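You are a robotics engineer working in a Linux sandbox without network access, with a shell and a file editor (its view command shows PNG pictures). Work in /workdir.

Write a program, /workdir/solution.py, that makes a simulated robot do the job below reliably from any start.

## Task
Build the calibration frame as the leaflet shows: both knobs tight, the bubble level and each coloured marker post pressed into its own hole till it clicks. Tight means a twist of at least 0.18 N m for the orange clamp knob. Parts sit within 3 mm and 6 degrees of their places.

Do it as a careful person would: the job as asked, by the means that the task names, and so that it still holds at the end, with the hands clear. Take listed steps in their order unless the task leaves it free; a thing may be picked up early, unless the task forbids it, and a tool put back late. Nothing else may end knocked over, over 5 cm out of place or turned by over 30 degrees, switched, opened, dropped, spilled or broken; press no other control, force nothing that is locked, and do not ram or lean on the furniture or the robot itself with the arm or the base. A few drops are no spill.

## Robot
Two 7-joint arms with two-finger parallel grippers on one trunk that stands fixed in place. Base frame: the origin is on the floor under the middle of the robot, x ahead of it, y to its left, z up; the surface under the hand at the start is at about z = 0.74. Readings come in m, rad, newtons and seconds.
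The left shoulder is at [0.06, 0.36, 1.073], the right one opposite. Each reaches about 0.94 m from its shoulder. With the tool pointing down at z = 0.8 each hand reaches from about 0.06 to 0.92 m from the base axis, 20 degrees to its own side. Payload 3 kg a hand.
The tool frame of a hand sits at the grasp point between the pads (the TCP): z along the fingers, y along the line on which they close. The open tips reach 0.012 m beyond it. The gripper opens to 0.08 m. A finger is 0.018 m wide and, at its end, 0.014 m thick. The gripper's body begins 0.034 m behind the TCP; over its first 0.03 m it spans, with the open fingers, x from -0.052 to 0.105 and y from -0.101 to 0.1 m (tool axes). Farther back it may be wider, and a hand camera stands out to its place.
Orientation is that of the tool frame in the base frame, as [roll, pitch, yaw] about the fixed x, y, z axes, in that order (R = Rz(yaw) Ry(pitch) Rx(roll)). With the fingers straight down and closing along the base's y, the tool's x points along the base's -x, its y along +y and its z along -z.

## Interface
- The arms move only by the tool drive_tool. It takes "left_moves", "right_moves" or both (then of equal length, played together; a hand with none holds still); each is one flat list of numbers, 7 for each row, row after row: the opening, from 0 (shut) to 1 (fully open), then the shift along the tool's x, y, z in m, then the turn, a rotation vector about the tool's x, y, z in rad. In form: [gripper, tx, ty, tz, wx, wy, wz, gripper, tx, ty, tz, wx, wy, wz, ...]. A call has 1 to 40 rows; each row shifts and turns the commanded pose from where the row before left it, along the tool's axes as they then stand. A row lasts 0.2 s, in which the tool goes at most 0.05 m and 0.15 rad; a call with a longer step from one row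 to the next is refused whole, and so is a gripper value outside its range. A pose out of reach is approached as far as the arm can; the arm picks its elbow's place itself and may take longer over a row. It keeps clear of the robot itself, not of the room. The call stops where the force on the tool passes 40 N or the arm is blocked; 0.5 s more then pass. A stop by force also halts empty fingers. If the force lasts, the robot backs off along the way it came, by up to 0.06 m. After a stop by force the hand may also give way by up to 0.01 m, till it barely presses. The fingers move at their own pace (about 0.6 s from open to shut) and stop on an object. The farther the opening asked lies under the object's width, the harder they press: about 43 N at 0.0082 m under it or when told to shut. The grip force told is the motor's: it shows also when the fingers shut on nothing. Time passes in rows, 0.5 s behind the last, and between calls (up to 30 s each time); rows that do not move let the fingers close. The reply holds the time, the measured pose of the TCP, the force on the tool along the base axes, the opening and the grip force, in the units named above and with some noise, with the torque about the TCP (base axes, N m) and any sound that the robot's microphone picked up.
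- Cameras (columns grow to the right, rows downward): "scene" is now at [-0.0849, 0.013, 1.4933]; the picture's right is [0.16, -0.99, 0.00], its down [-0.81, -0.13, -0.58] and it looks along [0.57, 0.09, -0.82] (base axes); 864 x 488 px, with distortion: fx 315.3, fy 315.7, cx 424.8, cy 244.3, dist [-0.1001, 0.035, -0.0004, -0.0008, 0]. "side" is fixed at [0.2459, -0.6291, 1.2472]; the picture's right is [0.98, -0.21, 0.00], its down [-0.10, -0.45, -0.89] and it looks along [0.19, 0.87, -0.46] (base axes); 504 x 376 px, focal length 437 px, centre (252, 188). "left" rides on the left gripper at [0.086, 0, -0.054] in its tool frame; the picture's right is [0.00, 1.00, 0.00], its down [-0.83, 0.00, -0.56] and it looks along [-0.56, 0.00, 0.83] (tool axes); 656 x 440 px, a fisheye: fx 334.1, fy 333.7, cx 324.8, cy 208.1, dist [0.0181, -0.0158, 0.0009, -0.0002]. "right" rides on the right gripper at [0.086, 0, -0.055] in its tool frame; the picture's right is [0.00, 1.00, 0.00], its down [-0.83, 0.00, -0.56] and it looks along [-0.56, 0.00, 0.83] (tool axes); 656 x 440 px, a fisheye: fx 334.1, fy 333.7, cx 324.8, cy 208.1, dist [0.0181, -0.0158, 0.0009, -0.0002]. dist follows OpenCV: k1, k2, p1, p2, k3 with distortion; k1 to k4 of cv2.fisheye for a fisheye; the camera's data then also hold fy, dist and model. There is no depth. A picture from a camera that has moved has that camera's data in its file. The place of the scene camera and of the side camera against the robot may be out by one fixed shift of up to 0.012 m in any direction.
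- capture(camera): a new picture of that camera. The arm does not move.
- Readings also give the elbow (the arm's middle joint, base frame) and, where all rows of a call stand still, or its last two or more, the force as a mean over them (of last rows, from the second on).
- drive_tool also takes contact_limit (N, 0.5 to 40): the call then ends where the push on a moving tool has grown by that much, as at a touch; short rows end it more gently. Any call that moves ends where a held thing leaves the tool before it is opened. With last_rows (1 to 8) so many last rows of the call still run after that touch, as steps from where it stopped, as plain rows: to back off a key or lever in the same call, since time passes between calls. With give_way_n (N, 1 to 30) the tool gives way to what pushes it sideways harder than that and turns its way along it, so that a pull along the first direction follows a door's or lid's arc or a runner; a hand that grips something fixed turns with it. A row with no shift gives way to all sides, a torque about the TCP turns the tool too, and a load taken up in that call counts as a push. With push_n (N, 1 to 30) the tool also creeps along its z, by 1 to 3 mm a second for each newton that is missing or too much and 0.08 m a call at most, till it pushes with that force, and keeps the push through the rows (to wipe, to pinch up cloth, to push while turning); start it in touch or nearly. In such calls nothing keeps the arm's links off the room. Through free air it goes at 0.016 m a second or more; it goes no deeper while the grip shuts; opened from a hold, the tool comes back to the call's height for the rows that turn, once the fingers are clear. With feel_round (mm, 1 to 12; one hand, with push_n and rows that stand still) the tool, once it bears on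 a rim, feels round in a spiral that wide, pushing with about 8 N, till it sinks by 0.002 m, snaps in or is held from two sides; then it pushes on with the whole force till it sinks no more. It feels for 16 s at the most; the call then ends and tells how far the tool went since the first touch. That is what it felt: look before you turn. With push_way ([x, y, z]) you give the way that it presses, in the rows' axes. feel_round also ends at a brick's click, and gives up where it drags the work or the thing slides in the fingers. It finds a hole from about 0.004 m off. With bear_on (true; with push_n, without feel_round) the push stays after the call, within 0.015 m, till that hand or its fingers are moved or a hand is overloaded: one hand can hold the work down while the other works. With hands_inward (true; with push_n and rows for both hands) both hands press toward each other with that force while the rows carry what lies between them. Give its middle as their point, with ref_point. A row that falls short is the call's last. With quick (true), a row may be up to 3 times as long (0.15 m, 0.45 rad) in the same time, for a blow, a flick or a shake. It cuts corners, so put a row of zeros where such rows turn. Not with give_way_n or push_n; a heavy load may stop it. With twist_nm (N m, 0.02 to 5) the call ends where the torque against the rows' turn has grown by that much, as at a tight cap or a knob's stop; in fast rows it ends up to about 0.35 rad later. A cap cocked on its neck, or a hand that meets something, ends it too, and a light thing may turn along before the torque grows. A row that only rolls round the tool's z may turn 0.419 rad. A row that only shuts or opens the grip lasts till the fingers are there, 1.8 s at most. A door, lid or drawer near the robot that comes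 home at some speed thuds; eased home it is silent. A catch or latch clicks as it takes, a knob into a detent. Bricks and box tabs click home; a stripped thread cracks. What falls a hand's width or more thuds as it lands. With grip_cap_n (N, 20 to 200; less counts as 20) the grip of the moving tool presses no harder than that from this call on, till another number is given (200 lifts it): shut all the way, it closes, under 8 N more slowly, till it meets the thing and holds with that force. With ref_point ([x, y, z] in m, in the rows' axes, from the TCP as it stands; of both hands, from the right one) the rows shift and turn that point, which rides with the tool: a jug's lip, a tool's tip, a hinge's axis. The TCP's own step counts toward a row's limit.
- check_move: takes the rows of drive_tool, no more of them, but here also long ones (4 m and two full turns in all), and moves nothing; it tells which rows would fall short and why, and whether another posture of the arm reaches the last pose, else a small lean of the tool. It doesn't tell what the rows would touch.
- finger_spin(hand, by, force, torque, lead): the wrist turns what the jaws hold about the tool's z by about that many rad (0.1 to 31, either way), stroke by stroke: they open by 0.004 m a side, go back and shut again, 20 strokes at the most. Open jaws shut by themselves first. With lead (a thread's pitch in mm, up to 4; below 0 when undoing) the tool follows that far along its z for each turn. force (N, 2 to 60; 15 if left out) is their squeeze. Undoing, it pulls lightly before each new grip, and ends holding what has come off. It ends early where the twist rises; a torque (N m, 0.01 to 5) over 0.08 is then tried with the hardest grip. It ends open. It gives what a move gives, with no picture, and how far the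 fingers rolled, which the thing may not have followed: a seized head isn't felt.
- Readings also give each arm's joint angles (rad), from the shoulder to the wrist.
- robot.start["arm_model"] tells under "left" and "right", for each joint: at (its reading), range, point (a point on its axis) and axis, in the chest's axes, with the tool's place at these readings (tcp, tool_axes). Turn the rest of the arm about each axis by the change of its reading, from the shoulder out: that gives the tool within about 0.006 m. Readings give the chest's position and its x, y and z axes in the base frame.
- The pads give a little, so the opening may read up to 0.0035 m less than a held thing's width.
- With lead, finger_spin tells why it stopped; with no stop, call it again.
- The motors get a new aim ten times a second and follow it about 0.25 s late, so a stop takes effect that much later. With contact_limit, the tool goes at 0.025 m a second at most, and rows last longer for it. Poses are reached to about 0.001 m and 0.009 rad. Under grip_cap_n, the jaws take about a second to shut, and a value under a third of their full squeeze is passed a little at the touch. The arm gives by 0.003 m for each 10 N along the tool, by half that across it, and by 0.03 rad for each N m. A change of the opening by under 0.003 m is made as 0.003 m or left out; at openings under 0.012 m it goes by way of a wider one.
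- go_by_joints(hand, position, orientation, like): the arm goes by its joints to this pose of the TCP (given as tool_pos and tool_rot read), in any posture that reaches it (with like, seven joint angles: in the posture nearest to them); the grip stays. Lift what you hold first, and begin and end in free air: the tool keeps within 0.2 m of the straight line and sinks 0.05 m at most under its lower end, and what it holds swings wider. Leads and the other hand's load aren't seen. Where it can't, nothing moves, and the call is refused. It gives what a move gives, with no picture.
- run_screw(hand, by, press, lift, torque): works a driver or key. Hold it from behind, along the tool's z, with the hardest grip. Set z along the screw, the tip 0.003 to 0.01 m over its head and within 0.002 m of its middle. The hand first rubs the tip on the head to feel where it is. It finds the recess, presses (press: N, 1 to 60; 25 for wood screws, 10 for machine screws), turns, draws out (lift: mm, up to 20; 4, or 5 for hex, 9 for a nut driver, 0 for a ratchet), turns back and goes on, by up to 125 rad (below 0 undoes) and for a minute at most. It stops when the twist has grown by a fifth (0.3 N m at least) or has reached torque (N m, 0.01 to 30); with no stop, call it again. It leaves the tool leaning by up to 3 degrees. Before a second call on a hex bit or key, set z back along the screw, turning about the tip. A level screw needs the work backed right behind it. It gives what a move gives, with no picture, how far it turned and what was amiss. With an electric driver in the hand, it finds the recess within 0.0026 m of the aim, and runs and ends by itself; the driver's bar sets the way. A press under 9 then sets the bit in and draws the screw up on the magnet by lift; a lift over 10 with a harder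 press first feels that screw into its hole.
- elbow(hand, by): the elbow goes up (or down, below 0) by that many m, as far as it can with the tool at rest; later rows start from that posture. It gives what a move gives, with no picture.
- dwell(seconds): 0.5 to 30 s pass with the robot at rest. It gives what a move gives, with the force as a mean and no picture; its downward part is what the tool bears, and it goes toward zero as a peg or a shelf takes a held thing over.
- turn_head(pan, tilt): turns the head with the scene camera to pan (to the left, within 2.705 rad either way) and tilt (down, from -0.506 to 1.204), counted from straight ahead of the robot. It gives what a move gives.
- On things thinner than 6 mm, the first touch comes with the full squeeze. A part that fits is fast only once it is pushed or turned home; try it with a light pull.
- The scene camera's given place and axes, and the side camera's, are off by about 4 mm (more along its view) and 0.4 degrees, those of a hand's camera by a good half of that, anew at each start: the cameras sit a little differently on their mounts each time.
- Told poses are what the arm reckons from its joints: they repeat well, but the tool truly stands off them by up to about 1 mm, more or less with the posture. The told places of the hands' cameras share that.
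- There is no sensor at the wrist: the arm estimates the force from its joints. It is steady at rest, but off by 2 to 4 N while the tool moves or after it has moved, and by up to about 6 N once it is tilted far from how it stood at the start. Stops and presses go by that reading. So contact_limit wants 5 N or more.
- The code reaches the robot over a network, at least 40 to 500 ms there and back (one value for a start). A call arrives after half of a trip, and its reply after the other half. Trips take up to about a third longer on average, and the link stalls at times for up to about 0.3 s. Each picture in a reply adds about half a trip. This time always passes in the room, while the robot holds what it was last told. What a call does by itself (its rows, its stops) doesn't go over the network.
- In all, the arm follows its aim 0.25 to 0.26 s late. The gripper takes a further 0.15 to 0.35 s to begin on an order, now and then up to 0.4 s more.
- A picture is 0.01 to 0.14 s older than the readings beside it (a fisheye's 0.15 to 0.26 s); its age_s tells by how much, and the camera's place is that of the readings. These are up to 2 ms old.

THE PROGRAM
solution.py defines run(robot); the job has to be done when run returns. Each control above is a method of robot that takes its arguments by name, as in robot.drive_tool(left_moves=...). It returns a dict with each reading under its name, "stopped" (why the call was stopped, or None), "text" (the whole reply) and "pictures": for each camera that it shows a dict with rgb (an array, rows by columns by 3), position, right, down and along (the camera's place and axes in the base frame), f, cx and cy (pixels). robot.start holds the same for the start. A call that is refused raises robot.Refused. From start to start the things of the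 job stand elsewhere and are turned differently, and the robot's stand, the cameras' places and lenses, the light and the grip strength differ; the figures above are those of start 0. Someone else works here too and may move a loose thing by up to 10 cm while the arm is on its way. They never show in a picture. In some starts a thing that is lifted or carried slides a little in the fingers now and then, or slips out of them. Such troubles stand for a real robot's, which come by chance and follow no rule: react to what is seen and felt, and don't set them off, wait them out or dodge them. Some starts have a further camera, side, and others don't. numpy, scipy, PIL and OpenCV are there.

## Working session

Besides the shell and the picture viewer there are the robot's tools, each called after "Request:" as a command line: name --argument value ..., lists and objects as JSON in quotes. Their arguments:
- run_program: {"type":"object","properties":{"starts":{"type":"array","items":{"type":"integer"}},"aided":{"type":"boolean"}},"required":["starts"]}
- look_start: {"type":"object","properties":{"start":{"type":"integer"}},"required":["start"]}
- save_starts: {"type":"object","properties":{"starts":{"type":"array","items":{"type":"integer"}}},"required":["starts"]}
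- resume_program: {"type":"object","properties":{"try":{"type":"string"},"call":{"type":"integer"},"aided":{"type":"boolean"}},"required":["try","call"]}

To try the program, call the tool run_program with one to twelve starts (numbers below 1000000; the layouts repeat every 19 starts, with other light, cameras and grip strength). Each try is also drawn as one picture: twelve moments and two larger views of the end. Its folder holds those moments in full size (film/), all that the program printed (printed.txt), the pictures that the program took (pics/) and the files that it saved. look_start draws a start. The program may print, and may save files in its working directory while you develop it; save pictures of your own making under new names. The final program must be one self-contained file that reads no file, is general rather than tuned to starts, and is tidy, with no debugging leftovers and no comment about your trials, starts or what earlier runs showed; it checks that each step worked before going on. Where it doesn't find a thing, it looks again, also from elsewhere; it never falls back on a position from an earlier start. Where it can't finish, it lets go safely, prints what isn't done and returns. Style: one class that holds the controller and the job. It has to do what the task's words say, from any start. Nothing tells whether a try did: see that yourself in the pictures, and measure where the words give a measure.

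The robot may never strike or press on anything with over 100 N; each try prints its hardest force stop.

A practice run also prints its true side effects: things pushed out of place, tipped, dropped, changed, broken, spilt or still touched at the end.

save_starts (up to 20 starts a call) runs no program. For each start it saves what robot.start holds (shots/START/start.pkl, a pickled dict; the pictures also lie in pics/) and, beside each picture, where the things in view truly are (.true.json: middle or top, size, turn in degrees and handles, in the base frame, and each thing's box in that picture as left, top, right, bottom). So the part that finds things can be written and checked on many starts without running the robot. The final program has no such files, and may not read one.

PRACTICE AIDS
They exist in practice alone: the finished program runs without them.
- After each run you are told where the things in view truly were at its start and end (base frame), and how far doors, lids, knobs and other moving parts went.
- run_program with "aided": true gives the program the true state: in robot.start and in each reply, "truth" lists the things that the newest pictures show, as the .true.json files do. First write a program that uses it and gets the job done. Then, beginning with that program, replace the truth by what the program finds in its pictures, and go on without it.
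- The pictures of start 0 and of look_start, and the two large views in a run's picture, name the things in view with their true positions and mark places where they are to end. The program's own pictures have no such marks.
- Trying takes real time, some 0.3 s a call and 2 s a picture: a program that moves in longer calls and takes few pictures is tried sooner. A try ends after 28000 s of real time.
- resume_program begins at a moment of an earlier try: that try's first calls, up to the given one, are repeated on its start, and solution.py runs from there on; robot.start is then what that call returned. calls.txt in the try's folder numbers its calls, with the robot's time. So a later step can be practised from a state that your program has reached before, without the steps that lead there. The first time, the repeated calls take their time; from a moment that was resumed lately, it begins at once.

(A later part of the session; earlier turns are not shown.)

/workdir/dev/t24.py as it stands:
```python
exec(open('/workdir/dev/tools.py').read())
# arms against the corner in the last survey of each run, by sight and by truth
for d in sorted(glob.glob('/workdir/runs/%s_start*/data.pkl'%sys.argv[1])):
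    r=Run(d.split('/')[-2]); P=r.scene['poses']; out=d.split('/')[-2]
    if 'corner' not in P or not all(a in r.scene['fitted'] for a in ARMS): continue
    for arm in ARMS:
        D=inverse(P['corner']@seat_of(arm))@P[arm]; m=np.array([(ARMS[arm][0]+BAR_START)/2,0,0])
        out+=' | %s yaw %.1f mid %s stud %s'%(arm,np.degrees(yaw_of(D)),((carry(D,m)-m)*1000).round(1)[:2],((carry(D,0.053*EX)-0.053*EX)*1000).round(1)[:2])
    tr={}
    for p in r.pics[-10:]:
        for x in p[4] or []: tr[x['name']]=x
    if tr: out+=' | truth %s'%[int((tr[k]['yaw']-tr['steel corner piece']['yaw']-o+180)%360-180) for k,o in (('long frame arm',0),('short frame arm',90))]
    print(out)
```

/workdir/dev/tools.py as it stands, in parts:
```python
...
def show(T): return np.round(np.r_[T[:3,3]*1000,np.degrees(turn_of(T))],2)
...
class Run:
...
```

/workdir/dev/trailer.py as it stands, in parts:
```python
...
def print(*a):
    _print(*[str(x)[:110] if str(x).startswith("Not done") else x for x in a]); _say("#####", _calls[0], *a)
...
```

Request:
run_program --starts '[1,4,8,12,13,14,15,16]' --aided true

```text
start 1: the program ran to its end; ended at 1175 s after 714 calls; force stops 0; side effects: none; picture: runs/033_start1/film.png
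truly, at the start (base frame, m): steel corner piece middle [0.536, 0.118, 0.758], turned 18.0 degrees; long frame arm middle [0.544, 0.311, 0.753], turned -160.0 degrees; short frame arm middle [0.724, 0.199, 0.753], turned 72.0 degrees; orange clamp knob middle [0.561, -0.159, 0.746], turned 72.0 degrees; orange clamp knob middle [0.71, -0.141, 0.746], turned 77.0 degrees; bubble level middle [0.729, 0.075, 0.75], turned 179.0 degrees; yellow marker post middle [0.737, 0.006, 0.748], turned 66.0 degrees; red marker post middle [0.547, -0.28, 0.791], turned 180.0 degrees; green marker post middle [0.759, -0.218, 0.748], turned 33.0 degrees; blue marker post middle [0.643, -0.28, 0.797], turned 180.0 degrees; white marker post middle [0.691, -0.28, 0.785], turned 180.0 degrees
truly, at the end (base frame, m): steel corner piece middle [0.512, 0.078, 0.759], turned -59.0 degrees; long frame arm middle [0.539, -0.027, 0.753], turned -59.0 degrees; short frame arm middle [0.555, 0.14, 0.753], turned 31.0 degrees; orange clamp knob middle [0.529, 0.124, 0.772], turned 94.0 degrees; orange clamp knob middle [0.505, 0.029, 0.772], turned 49.0 degrees; bubble level middle [0.47, 0.089, 0.764], turned -180.0 degrees; yellow marker post middle [0.56, -0.061, 0.791], turned 73.0 degrees; red marker post middle [0.605, 0.17, 0.803], turned -180.0 degrees; green marker post middle [0.571, 0.149, 0.785], turned -56.0 degrees; blue marker post middle [0.588, -0.106, 0.809], turned -148.0 degrees; white marker post middle [0.534, -0.018, 0.797], turned -134.0 degrees; white spacer middle [0.495, -0.575, 0.753], turned -90.0 degrees; white spacer middle [0.495, -0.63, 0.753], turned -90.0 degrees
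Setback: the white post does not show on its seat.
calls 714 pics 71 sim 1175 real 1643 cpu 80 asides 1

start 4: the program ran to its end; ended at 1281 s after 672 calls; force stops 0; side effects: none; picture: runs/033_start4/film.png
truly, at the start (base frame, m): steel corner piece middle [0.598, 0.088, 0.758], turned -95.0 degrees; long frame arm middle [0.708, 0.277, 0.753], turned -176.0 degrees; short frame arm middle [0.638, 0.387, 0.753], turned -149.0 degrees; orange clamp knob middle [0.548, -0.211, 0.746], turned 95.0 degrees; orange clamp knob middle [0.606, -0.096, 0.746], turned -93.0 degrees; bubble level middle [0.757, 0.018, 0.75], turned -179.0 degrees; yellow marker post middle [0.694, -0.099, 0.748], turned -33.0 degrees; red marker post middle [0.597, -0.28, 0.791], turned 180.0 degrees; green marker post middle [0.829, -0.323, 0.748], turned -69.0 degrees; blue marker post middle [0.693, -0.28, 0.797], turned -180.0 degrees; white marker post middle [0.741, -0.28, 0.785], turned -180.0 degrees; white spacer middle [0.545, -0.575, 0.753], turned -90.0 degrees
truly, at the end (base frame, m): steel corner piece middle [0.549, 0.043, 0.759], turned -91.0 degrees; long frame arm middle [0.518, -0.061, 0.753], turned -90.0 degrees; short frame arm middle [0.618, 0.073, 0.753], turned 0.0 degrees; orange clamp knob middle [0.588, 0.073, 0.772], turned 86.0 degrees; orange clamp knob middle [0.518, 0.005, 0.772], turned -134.0 degrees; bubble level middle [0.519, 0.074, 0.764], turned -178.0 degrees; yellow marker post middle [0.518, -0.101, 0.791], turned -94.0 degrees; red marker post middle [0.676, 0.073, 0.803], turned -90.0 degrees; green marker post middle [0.636, 0.073, 0.785], turned 100.0 degrees; blue marker post middle [0.517, -0.154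, 0.809], turned -150.0 degrees; white marker post middle [0.518, -0.051, 0.797], turned -166.0 degrees; white spacer middle [0.545, -0.575, 0.753], turned -90.0 degrees; white spacer middle [0.545, -0.63, 0.753], turned -90.0 degrees
calls 672 pics 72 sim 1280 real 1728 cpu 78 asides 1

start 8: the program ran to its end; ended at 1063 s after 623 calls; force stops 0; side effects: none; picture: runs/033_start8/film.png
truly, at the start (base frame, m): steel corner piece middle [0.594, 0.12, 0.758], turned 74.0 degrees; long frame arm middle [0.68, 0.448, 0.753], turned 105.0 degrees; short frame arm middle [0.495, 0.305, 0.753], turned 32.0 degrees; orange clamp knob middle [0.532, -0.047, 0.746], turned -165.0 degrees; orange clamp knob middle [0.47, 0.154, 0.746], turned 30.0 degrees; bubble level middle [0.679, -0.018, 0.75], turned -30.0 degrees; yellow marker post middle [0.479, 0.081, 0.748], turned 124.0 degrees; red marker post middle [0.547, -0.18, 0.791], turned 180.0 degrees; green marker post middle [0.633, -0.081, 0.748], turned 174.0 degrees; blue marker post middle [0.643, -0.18, 0.797], turned 180.0 degrees; white marker post middle [0.691, -0.18, 0.785], turned 180.0 degrees; white spacer middle [0.495, -0.475, 0.753], turned -90.0 degrees
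truly, at the end (base frame, m): steel corner piece middle [0.582, 0.068, 0.759], turned 104.0 degrees; long frame arm middle [0.585, 0.175, 0.753], turned 104.0 degrees; short frame arm middle [0.522, 0.02, 0.753], turned -165.0 degrees; orange clamp knob middle [0.602, 0.112, 0.772], turned 161.0 degrees; orange clamp knob middle [0.551, 0.029, 0.772], turned 21.0 degrees; bubble level middle [0.618, 0.045, 0.764], turned -61.0 degrees; yellow marker post middle [0.575, 0.214, 0.791], turned -62.0 degrees; red marker post middle [0.466, 0.005, 0.803], turned 165.0 degrees; green marker post middle [0.504, 0.016, 0.785], turned -103.0 degrees; blue marker post middle [0.562, 0.266, 0.809], turned 180.0 degrees; white marker post middle [0.588, 0.166, 0.797], turned -148.0 degrees; white spacer middle [0.495, -0.53, 0.753], turned -90.0 degrees; white spacer middle [0.495, -0.475, 0.753], turned -90.0 degrees
calls 623 pics 68 sim 1063 real 1564 cpu 76 asides 1

start 12: the program ran to its end; ended at 1903 s after 920 calls; force stops 0; side effects: none; picture: runs/033_start12/film.png
truly, at the start (base frame, m): steel corner piece middle [0.54, 0.066, 0.758], turned 174.0 degrees; long frame arm middle [0.494, 0.399, 0.753], turned -113.0 degrees; short frame arm middle [0.634, 0.319, 0.753], turned -96.0 degrees; orange clamp knob middle [0.654, 0.047, 0.746], turned -146.0 degrees; orange clamp knob middle [0.736, -0.176, 0.746], turned 153.0 degrees; bubble level middle [0.48, -0.063, 0.75], turned -120.0 degrees; yellow marker post middle [0.45, 0.209, 0.748], turned 53.0 degrees; red marker post middle [0.497, -0.13, 0.791], turned 180.0 degrees; green marker post middle [0.641, 0.165, 0.748], turned 84.0 degrees; blue marker post middle [0.593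, -0.13, 0.797], turned 180.0 degrees; white marker post middle [0.641, -0.13, 0.785], turned 180.0 degrees; white spacer middle [0.445, -0.425, 0.753], turned -90.0 degrees; calibration frame leaflet middle [0.831, 0.248, 0.873], turned -89.0 degrees; battery pack middle [0.535, -0.45, 0.751], turned -90.0 degrees; motor board middle [0.625, -0.45, 0.749], turned -90.0 degrees; white spacer middle [0.445, -0.48, 0.753], turned -90.0 degrees
truly, at the end (base frame, m): steel corner piece middle [0.515, 0.05, 0.759], turned 88.0 degrees; long frame arm middle [0.548, 0.152, 0.753], turned 88.0 degrees; short frame arm middle [0.445, 0.02, 0.753], turned 179.0 degrees; orange clamp knob middle [0.547, 0.087, 0.772], turned 127.0 degrees; orange clamp knob middle [0.475, 0.021, 0.772], turned -168.0 degrees; bubble level middle [0.544, 0.018, 0.764], turned -106.0 degrees; yellow marker post middle [0.549, 0.193, 0.791], turned 87.0 degrees; red marker post middle [0.387, 0.021, 0.803], turned 149.0 degrees; green marker post middle [0.427, 0.02, 0.785], turned 87.0 degrees; blue marker post middle [0.551, 0.246, 0.809], turned 163.0 degrees; white marker post middle [0.548, 0.143, 0.797], turned 50.0 degrees; white spacer middle [0.445, -0.48, 0.753], turned -90.0 degrees; white spacer middle [0.445, -0.425, 0.753], turned -90.0 degrees; gear motor middle [0.535, -0.573, 0.752], turned 90.0 degrees; battery pack middle [0.535, -0.45, 0.751], turned -90.0 degrees
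Setback: the right hand was stopped on its way.
Setback: the white post does not find its hole.
calls 920 pics 105 sim 1903 real 2393 cpu 129 asides 1

start 13: the program ran to its end; ended at 769 s after 331 calls; force stops 0; side effects: none; picture: runs/033_start13/film.png
truly, at the start (base frame, m): steel corner piece middle [0.596, 0.149, 0.758], turned -162.0 degrees; long frame arm middle [0.69, 0.429, 0.753], turned 173.0 degrees; short frame arm middle [0.603, 0.348, 0.753], turned 176.0 degrees; orange clamp knob middle [0.556, 0.035, 0.746], turned 131.0 degrees; orange clamp knob middle [0.63, -0.04, 0.746], turned -28.0 degrees; bubble level middle [0.673, 0.019, 0.75], turned -30.0 degrees; yellow marker post middle [0.831, -0.182, 0.748], turned 55.0 degrees; red marker post middle [0.597, -0.18, 0.791], turned 180.0 degrees; green marker post middle [0.644, -0.243, 0.748], turned -167.0 degrees; blue marker post middle [0.693, -0.18, 0.797], turned 180.0 degrees; white marker post middle [0.741, -0.18, 0.785], turned 180.0 degrees; calibration frame leaflet middle [0.842, 0.09, 0.873], turned -98.0 degrees; white spacer middle [0.545, -0.475, 0.753], turned -90.0 degrees
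truly, at the end (base frame, m): steel corner piece middle [0.542, 0.214, 0.758], turned -60.0 degrees; long frame arm middle [0.69, 0.409, 0.753], turned 178.0 degrees; short frame arm middle [0.52, 0.4, 0.753], turned 90.0 degrees; orange clamp knob middle [0.556, 0.035, 0.746], turned 131.0 degrees; orange clamp knob middle [0.63, -0.04, 0.746], turned -28.0 degrees; bubble level middle [0.673, 0.019, 0.75], turned -30.0 degrees; yellow marker post middle [0.831, -0.182, 0.748], turned 55.0 degrees; red marker post middle [0.597, -0.18, 0.791], turned 180.0 degrees; green marker post middle [0.644, -0.243, 0.748], turned -167.0 degrees; blue marker post middle [0.693, -0.18, 0.797], turned 180.0 degrees; white marker post middle [0.741, -0.18, 0.785], turned 180.0 degrees; white spacer middle [0.545, -0.53, 0.753], turned -90.0 degrees; white spacer middle [0.545, -0.475, 0.753], turned -90.0 degrees
Setback: the long arm slipped out of the fingers.
Setback: neither hand can move the long arm.
Setback: neither hand can move the long arm.
Setback: neither hand can move the long arm.
Setback: neither hand can move the long arm.
Setback: neither hand can move the long arm.
Setback: neither hand can move the long arm.
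Not done: the long arm is not fitted; the short arm is not fitted; the first knob is not fitted; the second kn
calls 331 pics 75 sim 769 real 736 cpu 191 asides 7

start 14: the program ran to its end; ended at 1297 s after 758 calls; force stops 0; side effects: none; picture: runs/033_start14/film.png
truly, at the start (base frame, m): steel corner piece middle [0.58, 0.288, 0.758], turned 122.0 degrees; long frame arm middle [0.707, 0.167, 0.753], turned -85.0 degrees; short frame arm middle [0.768, 0.22, 0.753], turned -81.0 degrees; orange clamp knob middle [0.575, -0.03, 0.746], turned -155.0 degrees; orange clamp knob middle [0.537, 0.117, 0.746], turned -170.0 degrees; bubble level middle [0.633, 0.103, 0.75], turned -167.0 degrees; yellow marker post middle [0.772, -0.08, 0.748], turned 26.0 degrees; red marker post middle [0.597, -0.18, 0.791], turned 180.0 degrees; green marker post middle [0.681, -0.039, 0.748], turned 69.0 degrees; blue marker post middle [0.693, -0.18, 0.797], turned 180.0 degrees; white marker post middle [0.741, -0.18, 0.785], turned 180.0 degrees; calibration frame leaflet middle [0.946, 0.158, 0.873], turned -92.0 degrees
truly, at the end (base frame, m): steel corner piece middle [0.584, 0.249, 0.759], turned -76.0 degrees; long frame arm middle [0.58, 0.14, 0.753], turned -76.0 degrees; short frame arm middle [0.644, 0.294, 0.753], turned 13.0 degrees; orange clamp knob middle [0.564, 0.204, 0.772], turned 139.0 degrees; orange clamp knob middle [0.615, 0.287, 0.772], turned 110.0 degrees; bubble level middle [0.548, 0.271, 0.764], turned 116.0 degrees; yellow marker post middle [0.59, 0.101, 0.791], turned -88.0 degrees; red marker post middle [0.702, 0.307, 0.803], turned 162.0 degrees; green marker post middle [0.663, 0.298, 0.785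], turned -30.0 degrees; blue marker post middle [0.603, 0.049, 0.809], turned -136.0 degrees; white marker post middle [0.578, 0.149, 0.797], turned -167.0 degrees; white spacer middle [0.545, -0.53, 0.753], turned -90.0 degrees; white spacer middle [0.545, -0.475, 0.753], turned -90.0 degrees
Setback: neither hand can move the short arm.
calls 758 pics 84 sim 1297 real 1708 cpu 103 asides 3

start 15: the program ran to its end; ended at 1223 s after 719 calls; force stops 0; side effects: none; picture: runs/033_start15/film.png
truly, at the start (base frame, m): steel corner piece middle [0.603, 0.296, 0.758], turned 70.0 degrees; long frame arm middle [0.561, 0.513, 0.753], turned -167.0 degrees; short frame arm middle [0.487, 0.137, 0.753], turned 161.0 degrees; orange clamp knob middle [0.45, -0.024, 0.746], turned 78.0 degrees; orange clamp knob middle [0.417, 0.249, 0.746], turned -78.0 degrees; bubble level middle [0.388, 0.014, 0.75], turned -174.0 degrees; yellow marker post middle [0.619, 0.126, 0.748], turned -73.0 degrees; red marker post middle [0.497, -0.13, 0.791], turned 180.0 degrees; green marker post middle [0.577, -0.185, 0.748], turned 69.0 degrees; blue marker post middle [0.593, -0.13, 0.797], turned 180.0 degrees; white marker post middle [0.641, -0.13, 0.785], turned 180.0 degrees; calibration frame leaflet middle [0.872, 0.063, 0.873], turned -96.0 degrees; motor board middle [0.625, -0.45, 0.749], turned -90.0 degrees; battery pack middle [0.535, -0.45, 0.751], turned -90.0 degrees
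truly, at the end (base frame, m): steel corner piece middle [0.667, 0.046, 0.759], turned 89.0 degrees; long frame arm middle [0.697, 0.149, 0.753], turned 90.0 degrees; short frame arm middle [0.597, 0.016, 0.753], turned 180.0 degrees; orange clamp knob middle [0.698, 0.084, 0.772], turned 36.0 degrees; orange clamp knob middle [0.628, 0.016, 0.772], turned -103.0 degrees; bubble level middle [0.697, 0.015, 0.764], turned -158.0 degrees; yellow marker post middle [0.697, 0.19, 0.791], turned -62.0 degrees; red marker post middle [0.539, 0.017, 0.803], turned 150.0 degrees; green marker post middle [0.579, 0.016, 0.785], turned 65.0 degrees; blue marker post middle [0.696, 0.243, 0.809], turned 165.0 degrees; white marker post middle [0.697, 0.14, 0.797], turned -149.0 degrees; white spacer middle [0.445, -0.48, 0.753], turned -90.0 degrees; white spacer middle [0.445, -0.425, 0.753], turned -90.0 degrees; gear motor middle [0.535, -0.573, 0.752], turned 90.0 degrees; battery pack middle [0.535, -0.45, 0.751], turned -90.0 degrees
Setback: the green post slipped out of the fingers.
calls 719 pics 83 sim 1223 real 1703 cpu 101 asides 2

start 16: the program ran to its end; ended at 1417 s after 764 calls; force stops 1, the hardest at 40 N; side effects: none; picture: runs/033_start16/film.png
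truly, at the start (base frame, m): steel corner piece middle [0.552, 0.224, 0.758], turned 107.0 degrees; long frame arm middle [0.638, 0.335, 0.753], turned 179.0 degrees; short frame arm middle [0.708, 0.146, 0.753], turned -127.0 degrees; orange clamp knob middle [0.436, 0.183, 0.746], turned -27.0 degrees; orange clamp knob middle [0.436, 0.086, 0.746], turned 119.0 degrees; bubble level middle [0.542, 0.0, 0.75], turned -62.0 degrees; yellow marker post middle [0.511, -0.091, 0.748], turned -180.0 degrees; red marker post middle [0.547, -0.18, 0.791], turned 180.0 degrees; green marker post middle [0.634, -0.063, 0.748], turned -101.0 degrees; blue marker post middle [0.643, -0.18, 0.797], turned 180.0 degrees; white marker post middle [0.691, -0.18, 0.785], turned 180.0 degrees; white spacer middle [0.495, -0.475, 0.753], turned -90.0 degrees; battery pack middle [0.585, -0.5, 0.751], turned -90.0 degrees
truly, at the end (base frame, m): steel corner piece middle [0.587, 0.126, 0.759], turned -121.0 degrees; long frame arm middle [0.509, 0.051, 0.753], turned -119.0 degrees; short frame arm middle [0.662, 0.118, 0.753], turned -29.0 degrees; orange clamp knob middle [0.635, 0.133, 0.772], turned -22.0 degrees; orange clamp knob middle [0.541, 0.109, 0.772], turned 33.0 degrees; bubble level middle [0.576, 0.168, 0.764], turned -76.0 degrees; yellow marker post middle [0.489, 0.015, 0.791], turned -92.0 degrees; red marker post middle [0.713, 0.09, 0.803], turned 61.0 degrees; green marker post middle [0.678, 0.109, 0.785], turned -78.0 degrees; blue marker post middle [0.463, -0.031, 0.809], turned -136.0 degrees; white marker post middle [0.514, 0.059, 0.797], turned -150.0 degrees; white spacer middle [0.495, -0.53, 0.753], turned -90.0 degrees; white spacer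 middle [0.495, -0.475, 0.753], turned -90.0 degrees
Setback: the jaws lost the knob.
calls 764 pics 84 sim 1417 real 2020 cpu 101 asides 1
```

```bash
cd /workdir; grep -v "fit p" runs/033_start13/log.txt | cut -c1-170 | head -40; python - <<'EOF'
exec(open('/workdir/dev/tools.py').read())
r=Run('033_start13')
for n in (20,30,-1):
    print([ (x['name'],x['centre'],x['yaw'],x['tilt']) for x in r.pics[n][4] if 'long' in x['name']])
print(show(r.scene['poses']['long arm']), r.scene['poses']['long arm'][2,2])
EOF
python dev/t24.py 033
```

```text
0 0s survey()
38 72s take(corner,plan(0.7 left left w0.037))
46   lower(left,0.7672,0.0050) -> 0.0005  z=27.7 F=[1.0, 1.2, 1.3] o=50.9 g=0.1
48  close_on(left,<[616.5, 187.9, 767.2] y153 t0>,.) -> None  z=26.4 F=[0.1, 3.2, 0.8] o=38.0 g=25.0
49 121s put_down(<[500.0, 225.0, 740.0] y-60 t0>,plan(0.7 left left w0.037))
56  lower(left,0.7675) -> 0.0005  z=28.0 F=[-0.9, 1.0, -4.5] o=38.0 g=25.3
60 137s take(long arm,plan(1.0 left left w0.026))
69   lower(left,0.7678,0.0050) -> 0.0000  z=27.8 F=[0.1, -0.2, 0.1] o=39.9 g=0.0
71  close_on(left,<[746.2, 423.2, 767.8] y-7 t0>,.) -> None  z=27.7 F=[0.4, -0.2, -0.2] o=25.8 g=25.0
72 161s fit_held(long arm)
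   ! 73 ['stopped in row 2 (left hand): the held thing left the tool']
##### 73 Setback: the long arm slipped out of the fingers.
73 163s free_hands()
76 167s survey()
113 242s set_aside(long arm)
113 242s  take(short arm,plan(3.9 left left w0.026))
121    lower(left,0.7676,0.0050) -> -0.0007  z=26.9 F=[-1.9, -0.2, 1.1] o=39.9 g=0.1
123   close_on(left,<[624.9, 347.0, 767.6] y176 t0>,.) -> None  z=26.9 F=[-0.7, 0.7, 1.0] o=25.8 g=25.0
124 284s  put_down(<[520.0, 300.0, 740.0] y90 t0>,plan(3.9 left left w0.026))
132   lower(left,0.7675) -> -0.0000  z=27.5 F=[-0.9, 0.5, 0.3] o=25.8 g=25.2
136 301s set_aside(long arm)
##### 136 Setback: neither hand can move the long arm.
136 301s free_hands()
139 307s survey()
176 376s set_aside(long arm)
##### 176 Setback: neither hand can move the long arm.
176 376s free_hands()
178 399s survey()
214 465s set_aside(long arm)
##### 214 Setback: neither hand can move the long arm.
214 465s free_hands()
216 489s survey()
252 558s set_aside(long arm)
##### 252 Setback: neither hand can move the long arm.
252 558s free_hands()
254 584s survey()
291 652s set_aside(long arm)
##### 291 Setback: neither hand can move the long arm.
291 652s free_hands()
293 678s survey()
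[('long frame arm', [0.69, 0.409, 0.753], 178.0, 90)]
[('long frame arm', [0.69, 0.409, 0.753], 178.0, 90)]
[('long frame arm', [0.69, 0.409, 0.753], 178.0, 90)]
[ 825.36  416.82  752.89   -2.36 -126.18  126.19] 5.63806532917908e-05
033_start1 | long arm yaw 0.3 mid [-0.3  0.2] stud [-0.3 -0.2] | short arm yaw 0.7 mid [-0.3  0.8] stud [-0.3  0.3] | truth [0, 0]
033_start12 | long arm yaw 0.4 mid [-0.7  0.7] stud [-0.7  0.2] | short arm yaw 1.4 mid [-0.5  1.5] stud [-0.5  0.4] | truth [0, 1]
033_start14 | long arm yaw 0.2 mid [-0.1  0.5] stud [-0.1  0.2] | short arm yaw -0.9 mid [ 0.1 -0.4] stud [0.1 0.3] | truth [0, -1]
033_start15 | long arm yaw 1.2 mid [-0.4  0.8] stud [-0.4 -0.9] | short arm yaw 0.4 mid [-0.7  0.7] stud [-0.7  0.3] | truth [1, 1]
033_start16 | long arm yaw 1.2 mid [0.1 1.9] stud [0.2 0.2] | short arm yaw 1.3 mid [-0.3  1. ] stud [-0.3 -0.1] | truth [2, 2]
033_start4 | long arm yaw 0.5 mid [-0.4  0.9] stud [-0.4  0.3] | short arm yaw 1.0 mid [-0.6  1. ] stud [-0.6  0.3] | truth [1, 1]
033_start8 | long arm yaw 0.5 mid [0.2 1. ] stud [0.2 0.3] | short arm yaw 1.5 mid [-0.8  1.1] stud [-0.8 -0.1] | truth [0, 1]
```

```bash
cd /workdir; for s in 1 12 14 16; do echo "== $s"; grep -B9 -A2 "#####" runs/033_start$s/log.txt | cut -c1-190; done; for s in 1 4 8 12 14 15 16; do echo $s $(grep -o "pin p[0-9]* [a-z]*" runs/033_start$s/log.txt | cut -d' ' -f3 | uniq -c | tr -s ' \n' ' ') $(grep "tw" runs/033_start$s/log.txt | tr '\n' ' ') above=$(grep -c press_from runs/033_start$s/log.txt); done
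```

```text
== 1
      fit p58 long a 0.70 [-0.2, -0.0, -0.1] [0.0, 0.0, -0.1]
      pin p59 white post 0.11 [-0.2, 0.2, 0.1] at [-0.2, 0.2, 54.1] tilt 0.3 0
      fit p59 long a 0.69 [-0.1, 0.4, -0.1] [0.0, 0.0, 0.0]
667  lower(right,0.8099) -> 0.0023  z=72.2 F=[0.4, -3.1, 9.7] o=7.3 g=31.8
   ! 669 ['heard: snap']
670  press(right,24) -> None  z=71.1 F=[2.1, -2.7, 9.4] o=7.3 g=31.6
672 1112s  confirm(white post,right)
      fit p60 long a 0.74 [0.0, -0.2, -0.0] [0.0, 0.0, 0.0]
      fit p60 white  0.05 [0.2, -0.2, 0.0] [0.0, 0.0, 0.0]
##### 674 Setback: the white post does not show on its seat.
674 1113s free_hands()
677 1117s survey()
== 12
188   lower(right,0.7819,0.0050) -> -0.0000  z=41.9 F=[1.8, -0.9, 4.0] o=41.0 g=0.0
190  close_on(right,<[546.8, 87.3, 781.9] y-60 t0>,.) -> None  z=41.3 F=[-1.1, -2.7, 2.0] o=27.0 g=33.2
  tw 1 1 1
238 583s  confirm(first knob,right)
      fit p26 corner+long a+short  0.77 [-0.7, 1.0, -0.1] [-0.1, 0.1, -0.2]
      fit p26 first  0.83 [0.6, -0.4, -2.5] [0.0, -0.0, -0.0]
      fit p27 corner+long a+short  0.74 [-0.3, -0.5, 0.2] [0.2, -0.1, -0.2]
248   lower(right,0.7822,0.0050) -> 0.0000  z=42.2 F=[0.1, -0.6, 3.2] o=41.4 g=0.0
250  close_on(right,<[476.2, 19.7, 782.2] y-61 t0>,.) -> None  z=41.3 F=[-2.6, -2.4, 1.9] o=27.0 g=33.0
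##### 259 Setback: the right hand was stopped on its way.
259 682s free_hands()
263 689s survey()
--
      pin p75 white post 0.74 [-0.2, -0.4, -0.4] at [-0.6, -0.5, 55.2] tilt 0.1 1
      fit p75 long a 0.54 [0.0, -0.0, 0.0] [-0.0, 0.0, 0.1]
      fit p75 long a 0.28 [-0.3, 0.1, -0.0] [0.0, -0.0, 1.5]
      fit p75 long a 0.48 [0.2, -0.0, 0.0] [-0.0, 0.0, 0.0]
      fit p75 long a 0.28 [0.4, 0.6, 0.0] [0.0, 0.0, -1.0]
      fit p75 long a 0.27 [3.9, -8.3, -0.0] [0.0, 0.0, -3.9]
      fit p75 long a 0.40 [-0.2, -5.4, 0.0] [-0.0, 0.0, 0.0]
      fit p75 long a 0.30 [-0.4, -0.3, -0.0] [0.0, -0.0, 1.5]
749  lower(right,0.8117) -> 0.0094  z=81.1 F=[1.8, -1.1, 2.6] o=7.2 g=33.3
##### 750 Setback: the white post does not find its hole.
750 1577s free_hands()
752 1580s  set_aside(white post)
== 14
70 134s fit_held(long arm)
      held p13 long arm 0.66 [0.2, 1.1, -0.1] [-0.0, 0.3, -0.0]
74  measure_load(.) -> 0.0015 
      fit p13 corner 0.86 [0.7, 0.5, -0.0] [0.0, -0.0, 0.2]
79  lower(left,0.7667) -> 0.0012  z=27.9 F=[0.9, 0.1, -1.7] o=25.6 g=36.2
81 150s  confirm(long arm,left)
      fit p14 corner+long a 0.81 [0.1, -0.3, -0.1] [0.0, -0.1, 0.2]
      fit p14 long a 0.76 [-0.1, 0.2, 0.1] [-0.0, -0.0, 0.2]
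83 152s set_aside(short arm)
##### 83 Setback: neither hand can move the short arm.
83 152s free_hands()
86 156s survey()
== 16
166 301s tighten()
      fit p24 corner+long a+short  0.77 [-0.1, -0.6, -0.2] [-0.0, -0.0, 0.0]
177   lower(right,0.7704,0.0050) -> 0.0004  z=30.8 F=[0.0, 0.5, 2.8] o=41.1 g=0.0
179  close_on(right,<[462.3, -35.3, 770.4] y-119 t25>,.) -> None  z=30.9 F=[-0.4, 0.8, 2.4] o=25.5 g=39.0
      fit p25 corner+long a+short  0.79 [-0.4, 0.6, 0.2] [-0.1, 0.1, 0.1]
187   lower(left,0.7821,0.0050) -> 0.0003  z=42.4 F=[-0.2, 1.5, 1.5] o=41.6 g=0.0
188  close_on(left,<[541.3, 107.2, 782.1] y136 t0>,.) -> None  z=42.0 F=[-0.7, 1.4, 1.8] o=26.5 g=39.0
  tw 1
   ! 210 ['stopped in row 16 (left hand): the force on the tool passed its limit at 40 N (the readings are from after the stop)']
##### 210 Setback: the jaws lost the knob.
210 455s free_hands()
214 460s survey()
1 3 green 2 red 1 yellow 1 blue 1 white ! 104 ['the left tool went since the first touch: [-0.0008, -0.0011, -0.023]', 'stopped in row 10 (left hand): it sank and bears again, or is held from two sides'] ! 135 ['the right tool went since the first touch: [-0.0006, -0.0025, -0.0002]', 'stopped in row 10 (right hand): it sank and bears again, or is held from two sides'] tw 1 1 1 tw 1 1 1 above=2
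4 1 green 1 red 4 yellow 1 blue 2 white ! 105 ['the left tool went since the first touch: [-0.0002, 0.0, -0.0082]', 'stopped in row 10 (left hand): it sank and bears again, or is held from two sides'] tw 1 1 1 tw 1 1 1 above=0
8 1 green 1 red 1 yellow 1 blue 1 white tw 1 1 1 tw 1 1 1 above=0
12 1 green 1 red 1 yellow 1 blue 11 white tw 1 1 1 tw 1 1 1 above=0
14 2 green 2 red 1 yellow 2 blue 2 white tw 1 1 1 tw 1 1 1 ! 364 ['the left tool went since the first touch: [-0.0009, 0.0002, -0.0058]', 'stopped in row 10 (left hand): it sank and bears again, or is held from two sides'] above=1
15 1 green 3 red 1 yellow 1 blue 1 white tw 1 1 1 tw 1 1 1 above=0
16 1 green 1 red 1 yellow 3 blue 3 white tw 1 tw 1 1 1 tw 1 1 1 above=0
```

```bash
cd /workdir; ls; wc -l dev/*.py; cat dev/build.sh
```

```text
dev
pics
runs
shots
solution.py
start0
truth.txt
   374 dev/a_model.py
   481 dev/b_vision.py
    88 dev/base.py
     7 dev/c.py
   302 dev/c_plan.py
    40 dev/cam.py
   560 dev/d_robot.py
    14 dev/g1.py
    35 dev/g2.py
    13 dev/g3.py
    20 dev/g4.py
    73 dev/geo.py
    14 dev/layouts.py
    32 dev/m_knob.py
    17 dev/m_play.py
     3 dev/m_posts.py
     9 dev/s.py
    17 dev/t1.py
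    17 dev/t10.py
    17 dev/t11.py
    14 dev/t12.py
    14 dev/t13.py
    13 dev/t14.py
    13 dev/t15.py
    17 dev/t16.py
    18 dev/t17.py
    28 dev/t18.py
    12 dev/t19.py
    13 dev/t2.py
    15 dev/t20.py
    21 dev/t21.py
    11 dev/t22.py
    10 dev/t23.py
    13 dev/t24.py
    17 dev/t25.py
    10 dev/t26.py
    15 dev/t3.py
    15 dev/t4.py
    12 dev/t5.py
    16 dev/t6.py
    37 dev/t7.py
     8 dev/t8.py
     9 dev/t9.py
    65 dev/tools.py
    91 dev/trailer.py
     6 dev/v.py
    15 dev/z.py
  2661 total
#!/bin/bash
cd /workdir
cat dev/a_model.py dev/b_vision.py dev/c_plan.py dev/d_robot.py > solution.py
if [ "$1" != final ]; then cat dev/trailer.py >> solution.py; [ -n "$1" ] && cat "$1" >> solution.py; fi
python -c "import solution" && wc -l solution.py
```

```bash
cd /workdir; cat dev/a_model.py
```

```text
"""Builds the calibration frame: corner piece, two arms, two knobs, bubble level and five posts.

The hand cameras find every part by fitting a model of it to their pictures. The corner piece is
put where both arms can work on the whole frame, and the parts follow in the leaflet's order.
Lengths are in metres, angles in radians, and poses are 4 x 4 matrices.
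"""
from collections import namedtuple
from contextlib import suppress
from functools import lru_cache
from itertools import product
from types import SimpleNamespace

import cv2
import numpy as np
from scipy.ndimage import distance_transform_edt, gaussian_filter1d
from scipy.spatial import cKDTree
from scipy.spatial.transform import Rotation

TABLE = 0.74
HANDS = ("left", "right")
SIDE = {"left": 1, "right": -1}
OTHER = {"left": "right", "right": "left"}
EX, EY, EZ = np.eye(3)
SAME = np.eye(4)
DOWN = np.diag([-1.0, 1.0, -1.0, 1.0])


def changed(record, **values):
    return SimpleNamespace(**vars(record) | values)


# ---------------------------------------------------------------- poses

def pose(place=(0, 0, 0), turn=(0, 0, 0)):
    """A pose from a place and either a rotation vector or a matrix of axes."""
    out = np.eye(4)
    turn = np.asarray(turn, float)
    out[:3, :3] = turn if turn.ndim == 2 else cv2.Rodrigues(turn)[0]
    out[:3, 3] = place
    return out


def flat(x, y, z, yaw=0.0):
    """Level poses; the arguments may be arrays."""
    x, y, z, yaw = np.broadcast_arrays(x, y, z, yaw)
    out = np.tile(SAME, x.shape + (1, 1))
    out[..., 0, 0] = out[..., 1, 1] = np.cos(yaw)
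    out[..., 0, 1], out[..., 1, 0] = -np.sin(yaw), np.sin(yaw)
    out[..., :3, 3] = np.stack([x, y, z], -1)
    return out


def inverse(frames):
    return np.linalg.inv(frames)


def moved(frames, shift):
    out = frames.copy()
    out[..., :3, 3] += shift
    return out


def carry(frames, points):
    """Points given in one or many frames, in the axes those frames are given in."""
    points = np.asarray(points, float)
    origins = frames[..., :3, 3] if points.ndim == 1 else frames[..., None, :3, 3]
    return points @ np.swapaxes(frames[..., :3, :3], -1, -2) + origins


def turn_of(frame):
    return Rotation.from_matrix(frame[:3, :3]).as_rotvec()


def yaw_of(frames):
    return np.arctan2(frames[..., 1, 0], frames[..., 0, 0])


def is_upright(frame):
    return frame[2, 2] > 0.7


def norm(vectors):
    return np.sqrt(np.square(vectors).sum(-1))


def unit(vectors):
    return vectors / (norm(vectors)[..., None] + 1e-12)


def wrap(angle):
    return (angle + np.pi) % (2 * np.pi) - np.pi


def ramp(value, zero, one):
    return np.clip((value - zero) / (one - zero), 0, 1)


def grid(*axes):
    return np.stack(np.meshgrid(*axes, indexing="ij"), -1).reshape(-1, len(axes))


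def spokes(count, first=0.0, last=2 * np.pi):
    angles = first + (np.arange(count) + 0.5) * (last - first) / count
    return np.stack([np.cos(angles), np.sin(angles), 0 * angles], 1)


# ---------------------------------------------------------------- solids

Solid = namedtuple("Solid", "kind centre half colour")
ROUND_AXES = {"box": 0, "rod": 2, "ball": 3}


def box(x, y, z, colour=None):
    limits = np.sort([x, y, z], axis=1)
    return Solid("box", limits.mean(1), np.diff(limits)[:, 0] / 2, colour)


def rod(radius, low, high, colour=None, x=0.0, y=0.0):
    half = np.array([radius, radius, (high - low) / 2])
    return Solid("rod", np.array([x, y, (low + high) / 2]), half, colour)


def ball(radius, z, colour=None):
    return Solid("ball", z * EZ, np.full(3, radius), colour)


def span(solid, eye, rays, grow):
    """Where the rays from the eye enter and leave the solid; they miss it if not near < far."""
    start, half, axes = eye - solid.centre, solid.half + grow, ROUND_AXES[solid.kind]
    rays = np.where(np.abs(rays) < 1e-9, 1e-9, rays)
    low, high = (-half - start) / rays, (half - start) / rays
    near, far = np.minimum(low, high).max(-1), np.maximum(low, high).min(-1)
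    if axes:
        rays, start = rays[..., :axes], start[:axes]
        a, b = (rays * rays).sum(-1), rays @ start
        root = np.sqrt(np.maximum(b * b - a * (start @ start - half[0] ** 2), 0))
        near, far = np.maximum(near, (-b - root) / a), np.minimum(far, (-b + root) / a)
    return near, far


def hidden(points, eye, blockers, grow=0.0015):
    """Which points lie behind one of the (pose, solids) blockers as seen from the eye."""
    out = np.zeros(points.shape[:-1], bool)
    for frame, solids in blockers:
        start, rays = (eye - frame[:3, 3]) @ frame[:3, :3], (points - eye) @ frame[:3, :3]
        for solid in solids:
            near, far = span(solid, start, rays, grow)
            out |= (near < far) & (near < 1) & (near > 0)
    return out


def distance(solid, points):
    """Distance of points from the solid, zero inside it."""
    offset = np.abs(points - solid.centre)
    if solid.kind == "ball":
        return np.maximum(norm(offset) - solid.half[0], 0)
    if solid.kind == "rod":
        offset = np.stack([norm(offset[..., :2]), offset[..., 2]], -1)
    return norm(np.maximum(offset - solid.half[-offset.shape[-1]:], 0))


def skin(solid, pitch, grow=0.0):
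    """Points on the surface of the solid."""
    half, axes = solid.half + grow, ROUND_AXES[solid.kind]
    points = grid(*(np.linspace(-h, h, int(2 * h / pitch) + 2) for h in half))
    points = points[np.isclose(np.abs(points), half).any(1)]
    if axes:
        points[:, :axes] = unit(points[:, :axes]) * np.abs(points[:, :axes]).max(1, keepdims=True)
    return points + solid.centre


# ---------------------------------------------------------------- the kit

Mark = namedtuple("Mark", "colour points along outward")
Probe = namedtuple("Probe", "colour points test")
Shape = namedtuple("Shape", "solids marks probes rests")

PLATE, SOCKET_TOP, BAR_TOP, STUD_TOP = 0.014, 0.022, 0.026, 0.037
DOWEL, STUD, BAR_START, BAR_HALF = 0.037, 0.069, 0.024, 0.013
HUB, WHEEL, KNOB_HEIGHT, LEVEL_HEIGHT = 0.004, 0.0274, 0.013, 0.020
PITCH, THREAD, TIGHT = 0.001, 0.006, 0.18
PIN, COLLAR, BALL = 0.0095, 0.026, 0.0095
RACK_TOP, RACK_HOLES = 0.014, 0.048 * np.arange(-2, 3)
ARMS = {"long arm": (0.245, 0.0), "short arm": (0.175, np.pi / 2)}
KNOBS = {"first knob": "long arm", "second knob": "short arm"}
POSTS = {"green post": ("short arm", 0.118, 0.058), "red post": ("short arm", 0.158, 0.093),
         "yellow post": ("long arm", 0.175, 0.070), "white post": ("long arm", 0.125, 0.081),
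         "blue post": ("long arm", 0.228, 0.106)}
STEPS = (("long arm",), ("short arm",), tuple(KNOBS), ("level",), ("green post", "red post"),
         ("yellow post", "blue post", "white post"))
PARTS = sum(STEPS, ())
LEAFLETS = ("leaflet", "other leaflet")


def circle(colour, centre, radius, directions, side=1):
    """A level arc with the colour inside it, or outside it if side is -1."""
    return Mark(colour, centre + radius * directions, np.cross(EZ, directions), side * directions)


def line(colour, start, end, outward):
    """A straight edge with the colour on the side away from outward."""
    start, end = np.array(start, float), np.array(end, float)
    count = int(np.clip(norm(end - start) / 0.003, 3, 30))
    points = start + np.linspace(0.06, 0.94, count)[:, None] * (end - start)
    return Mark(colour, points, np.tile(unit(end - start), (count, 1)), np.tile(outward, (count, 1)))


def outline(colour, corners, z):
    corners = np.array([(x, y, z) for x, y in corners])
    return [line(colour, a, b, np.cross(unit(b - a), EZ)) for a, b in zip(corners, np.roll(corners, -1, 0))]


def patch(colour, points):
    """Points that have to show the colour."""
    return Probe(colour, np.array(points, float)[:, None], "has")


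def halo(colour, marks, every, gap):
    """Places beside the edges that must not show the colour both at their top and on the table."""
    points = np.vstack([(mark.points + gap * mark.outward)[every // 3::every] for mark in marks])
    return Probe(colour, np.stack([points, points * (1, 1, 0)], 1), "lacks")


def colour_of(post):
    return post.split()[0]


def by_ball(post):
    """Whether a post's stem is too short for the pads."""
    return POSTS[post][2] < 0.066


def corner_shape():
    solids = [box((-0.025, 0.086), (-0.025, 0.025), (0, PLATE)), box((-0.025, 0.025), (0.025, 0.086), (0, PLATE)),
              box((0.025, 0.0375), (0.025, 0.0375), (0, PLATE)), rod(0.0185, PLATE, SOCKET_TOP)]
    for x, y in np.eye(2):
        solids += [rod(0.003, PLATE, SOCKET_TOP, None, x * DOWEL, y * DOWEL),
                   rod(0.003, PLATE, STUD_TOP, None, x * STUD, y * STUD)]
    marks = outline("grey", [(-0.025, -0.025), (0.086, -0.025), (0.086, 0.025), (0.05, 0.025),
                             (0.025, 0.05), (0.025, 0.086), (-0.025, 0.086)], PLATE)
    leg = grid((0.019, 0.05, 0.08, -0.019), (0.019, -0.019), [PLATE])
    probes = [patch("grey", np.vstack([leg, leg[2:6, [1, 0, 2]]])), halo("grey", marks, 8, 0.006)]
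    return Shape(solids, marks, probes, [SAME])


def arm_shape(name):
    end, wide = ARMS[name][0], (-BAR_HALF, BAR_HALF)
    solids = [box((BAR_START, end), wide, (PLATE, BAR_TOP), "black"),
              box((0.089, 0.101), wide, (0, PLATE)), box((end - 0.013, end - 0.001), wide, (0, PLATE))]
    marks, rings = [], []
    for post, (arm, x, _) in POSTS.items():
        if arm == name:
            centre = np.array([x, 0, BAR_TOP])
            ends = np.vstack([spokes(8, -0.8, 0.8), -spokes(8, -0.8, 0.8)])
            marks += [circle("bright", centre, 0.0084, spokes(28), -1), circle("bright", centre, 0.0107, ends)]
            rings.append(patch(colour_of(post), centre + 0.0095 * spokes(6)))
    bar = grid(np.roll(np.linspace(BAR_START + 0.006, end - 0.004, 7), -2), (-0.007, 0.007), [0.02])
    sides = outline("black", [(BAR_START, -BAR_HALF), (end, -BAR_HALF), (end, BAR_HALF), (BAR_START, BAR_HALF)], BAR_TOP)
    rests = [SAME] + [pose(BAR_HALF * EZ, roll * EX) for roll in (-np.pi / 2, np.pi / 2)]
    return Shape(solids, marks, [patch("black", bar), halo("black", sides, 5, 0.006)] + rings, rests)


def post_shape(name):
    length, colour = POSTS[name][2], colour_of(name)
    solids = [rod(0.0073, PIN, COLLAR, colour), rod(0.004, COLLAR, length - 2 * BALL + 0.001, colour),
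              ball(BALL, length - BALL, "grey"), rod(0.0028, 0, PIN)]
    body = np.r_[0.018, 0.013, 0.023, np.linspace(0.03, length - 0.024, 3)]
    around = 0.016 * spokes(6) + (COLLAR + length - 2 * BALL) / 2 * EZ
    probes = [patch(colour, body[:, None] * EZ), patch("grey", (length - BALL) * EZ + 0.005 * spokes(4)),
              Probe(colour.replace("white", "grey"), around[:, None], "lacks")]
    slope = (BALL - 0.0073) / (length - BALL - PIN)
    return Shape(solids, [], probes, [pose((0.0073 - slope * PIN) * EZ, (np.pi / 2 - slope) * EY)])


def knob_shape():
    top = KNOB_HEIGHT * EZ
    probes = [patch("orange", top + 0.009 * spokes(8)), halo("orange", [circle("", top, WHEEL / 2, spokes(8))], 1, 0.005)]
    solids = [rod(WHEEL / 2, HUB, KNOB_HEIGHT, "orange"), rod(0.009, 0, HUB)]
    return Shape(solids, [circle("black", top, 0.0031, spokes(12))], probes, [SAME])


def level_shape():
    vial = circle("lime", LEVEL_HEIGHT * EZ, 0.0105, spokes(36))
    probes = [patch("lime", LEVEL_HEIGHT * EZ + 0.007 * spokes(8)), halo("lime", [vial], 4, 0.005)]
    return Shape([rod(0.013, 0, LEVEL_HEIGHT)], [vial], probes, [SAME])


def rack_shape():
    sides = outline("wood", [(-0.128, -0.019), (0.128, -0.019), (0.128, 0.019), (-0.128, 0.019)], RACK_TOP)
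    probes = [patch("wood", grid((0.024, -0.122, -0.072, 0.072, 0.122), (-0.012, 0.012), [RACK_TOP])),
              halo("wood", sides, 6, 0.006)]
    return Shape([box((-0.128, 0.128), (-0.019, 0.019), (0, RACK_TOP), "wood")], [], probes, [SAME])


def leaflet_shape():
    """The sheet stands along z of its own frame and rests leaning back."""
    marks = [line("grey", (0, y, 0), (0, y + 0.14, 0), -EZ) for y in (-0.21, -0.07, 0.07)]
    marks += [line("grey", (0, y, 0), (0, y, 0.12), np.sign(y) * EY) for y in (-0.21, 0.21)]
    foot = grid([0], np.roll(np.linspace(-0.2, 0.2, 11), 6), [0.01])
    flank = grid([0], (-0.2, 0.2), (0.01, 0.04, 0.07))
    before = foot - (0.007, 0, 0.02)
    probes = [Probe("grey", np.stack([foot, before], 1), "step"), patch("table", before),
              Probe("grey", np.stack([flank, flank * (1, 1.11, 1)], 1), "step")]
    return Shape([box((0, 0.004), (-0.21, 0.21), (0, 0.33))], marks, probes, [pose(turn=0.61 * EY)])


def pads_shape():
    """The edges of the dark pads of a wide open hand, in the tool's frame turned upside down."""
    marks = []
    for side in (-1, 1):
        flip = np.array([1, side, 1])
        for start, end, outward in (((-0.009, 0.0491, 0.004), (-0.009, 0.049, -0.008), EY),
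                                    ((0.007, 0.0483, 0.0052), (-0.006, 0.0483, 0.0052), EY),
                                    ((-0.009, 0.043, -0.0095), (-0.009, 0.048, -0.0095), -EZ)):
            marks.append(line("dark", flip * start, flip * end, flip * outward))
    return Shape([], marks, [], [])


SHAPES = {"corner": corner_shape(), "level": level_shape(), "rack": rack_shape(), "pads": pads_shape(),
          **{name: arm_shape(name) for name in ARMS}, **{name: knob_shape() for name in KNOBS},
          **{name: post_shape(name) for name in POSTS}, **{name: leaflet_shape() for name in LEAFLETS}}


@lru_cache(None)
def cloud(name, pitch=0.005):
    return np.vstack([skin(solid, pitch) for solid in SHAPES[name].solids])


@lru_cache(None)
def middle_of(name):
    return cloud(name).mean(0) if name in ARMS or name == "corner" else cloud(name).mean(0) * EZ


def base_of(name):
    """The part that this one is fitted to."""
    return POSTS[name][0] if name in POSTS else "corner"


def seat_of(name):
    """Where a part belongs, in the frame of the part it is fitted to."""
    if name in ARMS:
        return flat(0, 0, 0, ARMS[name][1])
    if name in POSTS:
        return pose((POSTS[name][1], 0, BAR_TOP - PIN))
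    if name in KNOBS:
        return seat_of(KNOBS[name]) @ pose((STUD, 0, BAR_TOP))
    return pose(PLATE * EZ)


def assembled(corner, names=PARTS):
    """The poses of the corner piece and of these parts once they are fitted."""
    poses = {"corner": corner}
    for name in PARTS:
        poses[name] = poses[base_of(name)] @ seat_of(name)
    return {name: poses[name] for name in ("corner", *names)}


PAD = 0.0035 * EZ


def finger_solids(opening):
    solids = []
    for side in (-1, 1):
        gap = side * opening / 2
        solids += [box((-0.009, 0.009), (gap, gap + side * 0.014), (-0.005, 0.012)),
                   box((-0.01, 0.01), (gap + side * 0.008, gap + side * 0.021), (-0.015, -0.005)),
                   box((-0.011, 0.011), (gap + side * 0.011, gap + side * 0.027), (-0.034, -0.015))]
    return solids


PALM = [box((-0.021, 0.021), (-0.104, 0.104), (-0.05, -0.034)), box((-0.031, 0.031), (-0.104, 0.104), (-0.125, -0.05)),
        box((-0.053, -0.02), (-0.019, 0.019), (-0.083, -0.043)), box((-0.047, 0.047), (-0.09, 0.09), (-0.165, -0.105)),
        rod(0.055, -0.3, -0.165)]
CAMERA = [box((0.07, 0.112), (-0.017, 0.017), (-0.082, -0.046)), box((0.025, 0.08), (-0.006, 0.006), (-0.098, -0.066))]
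```

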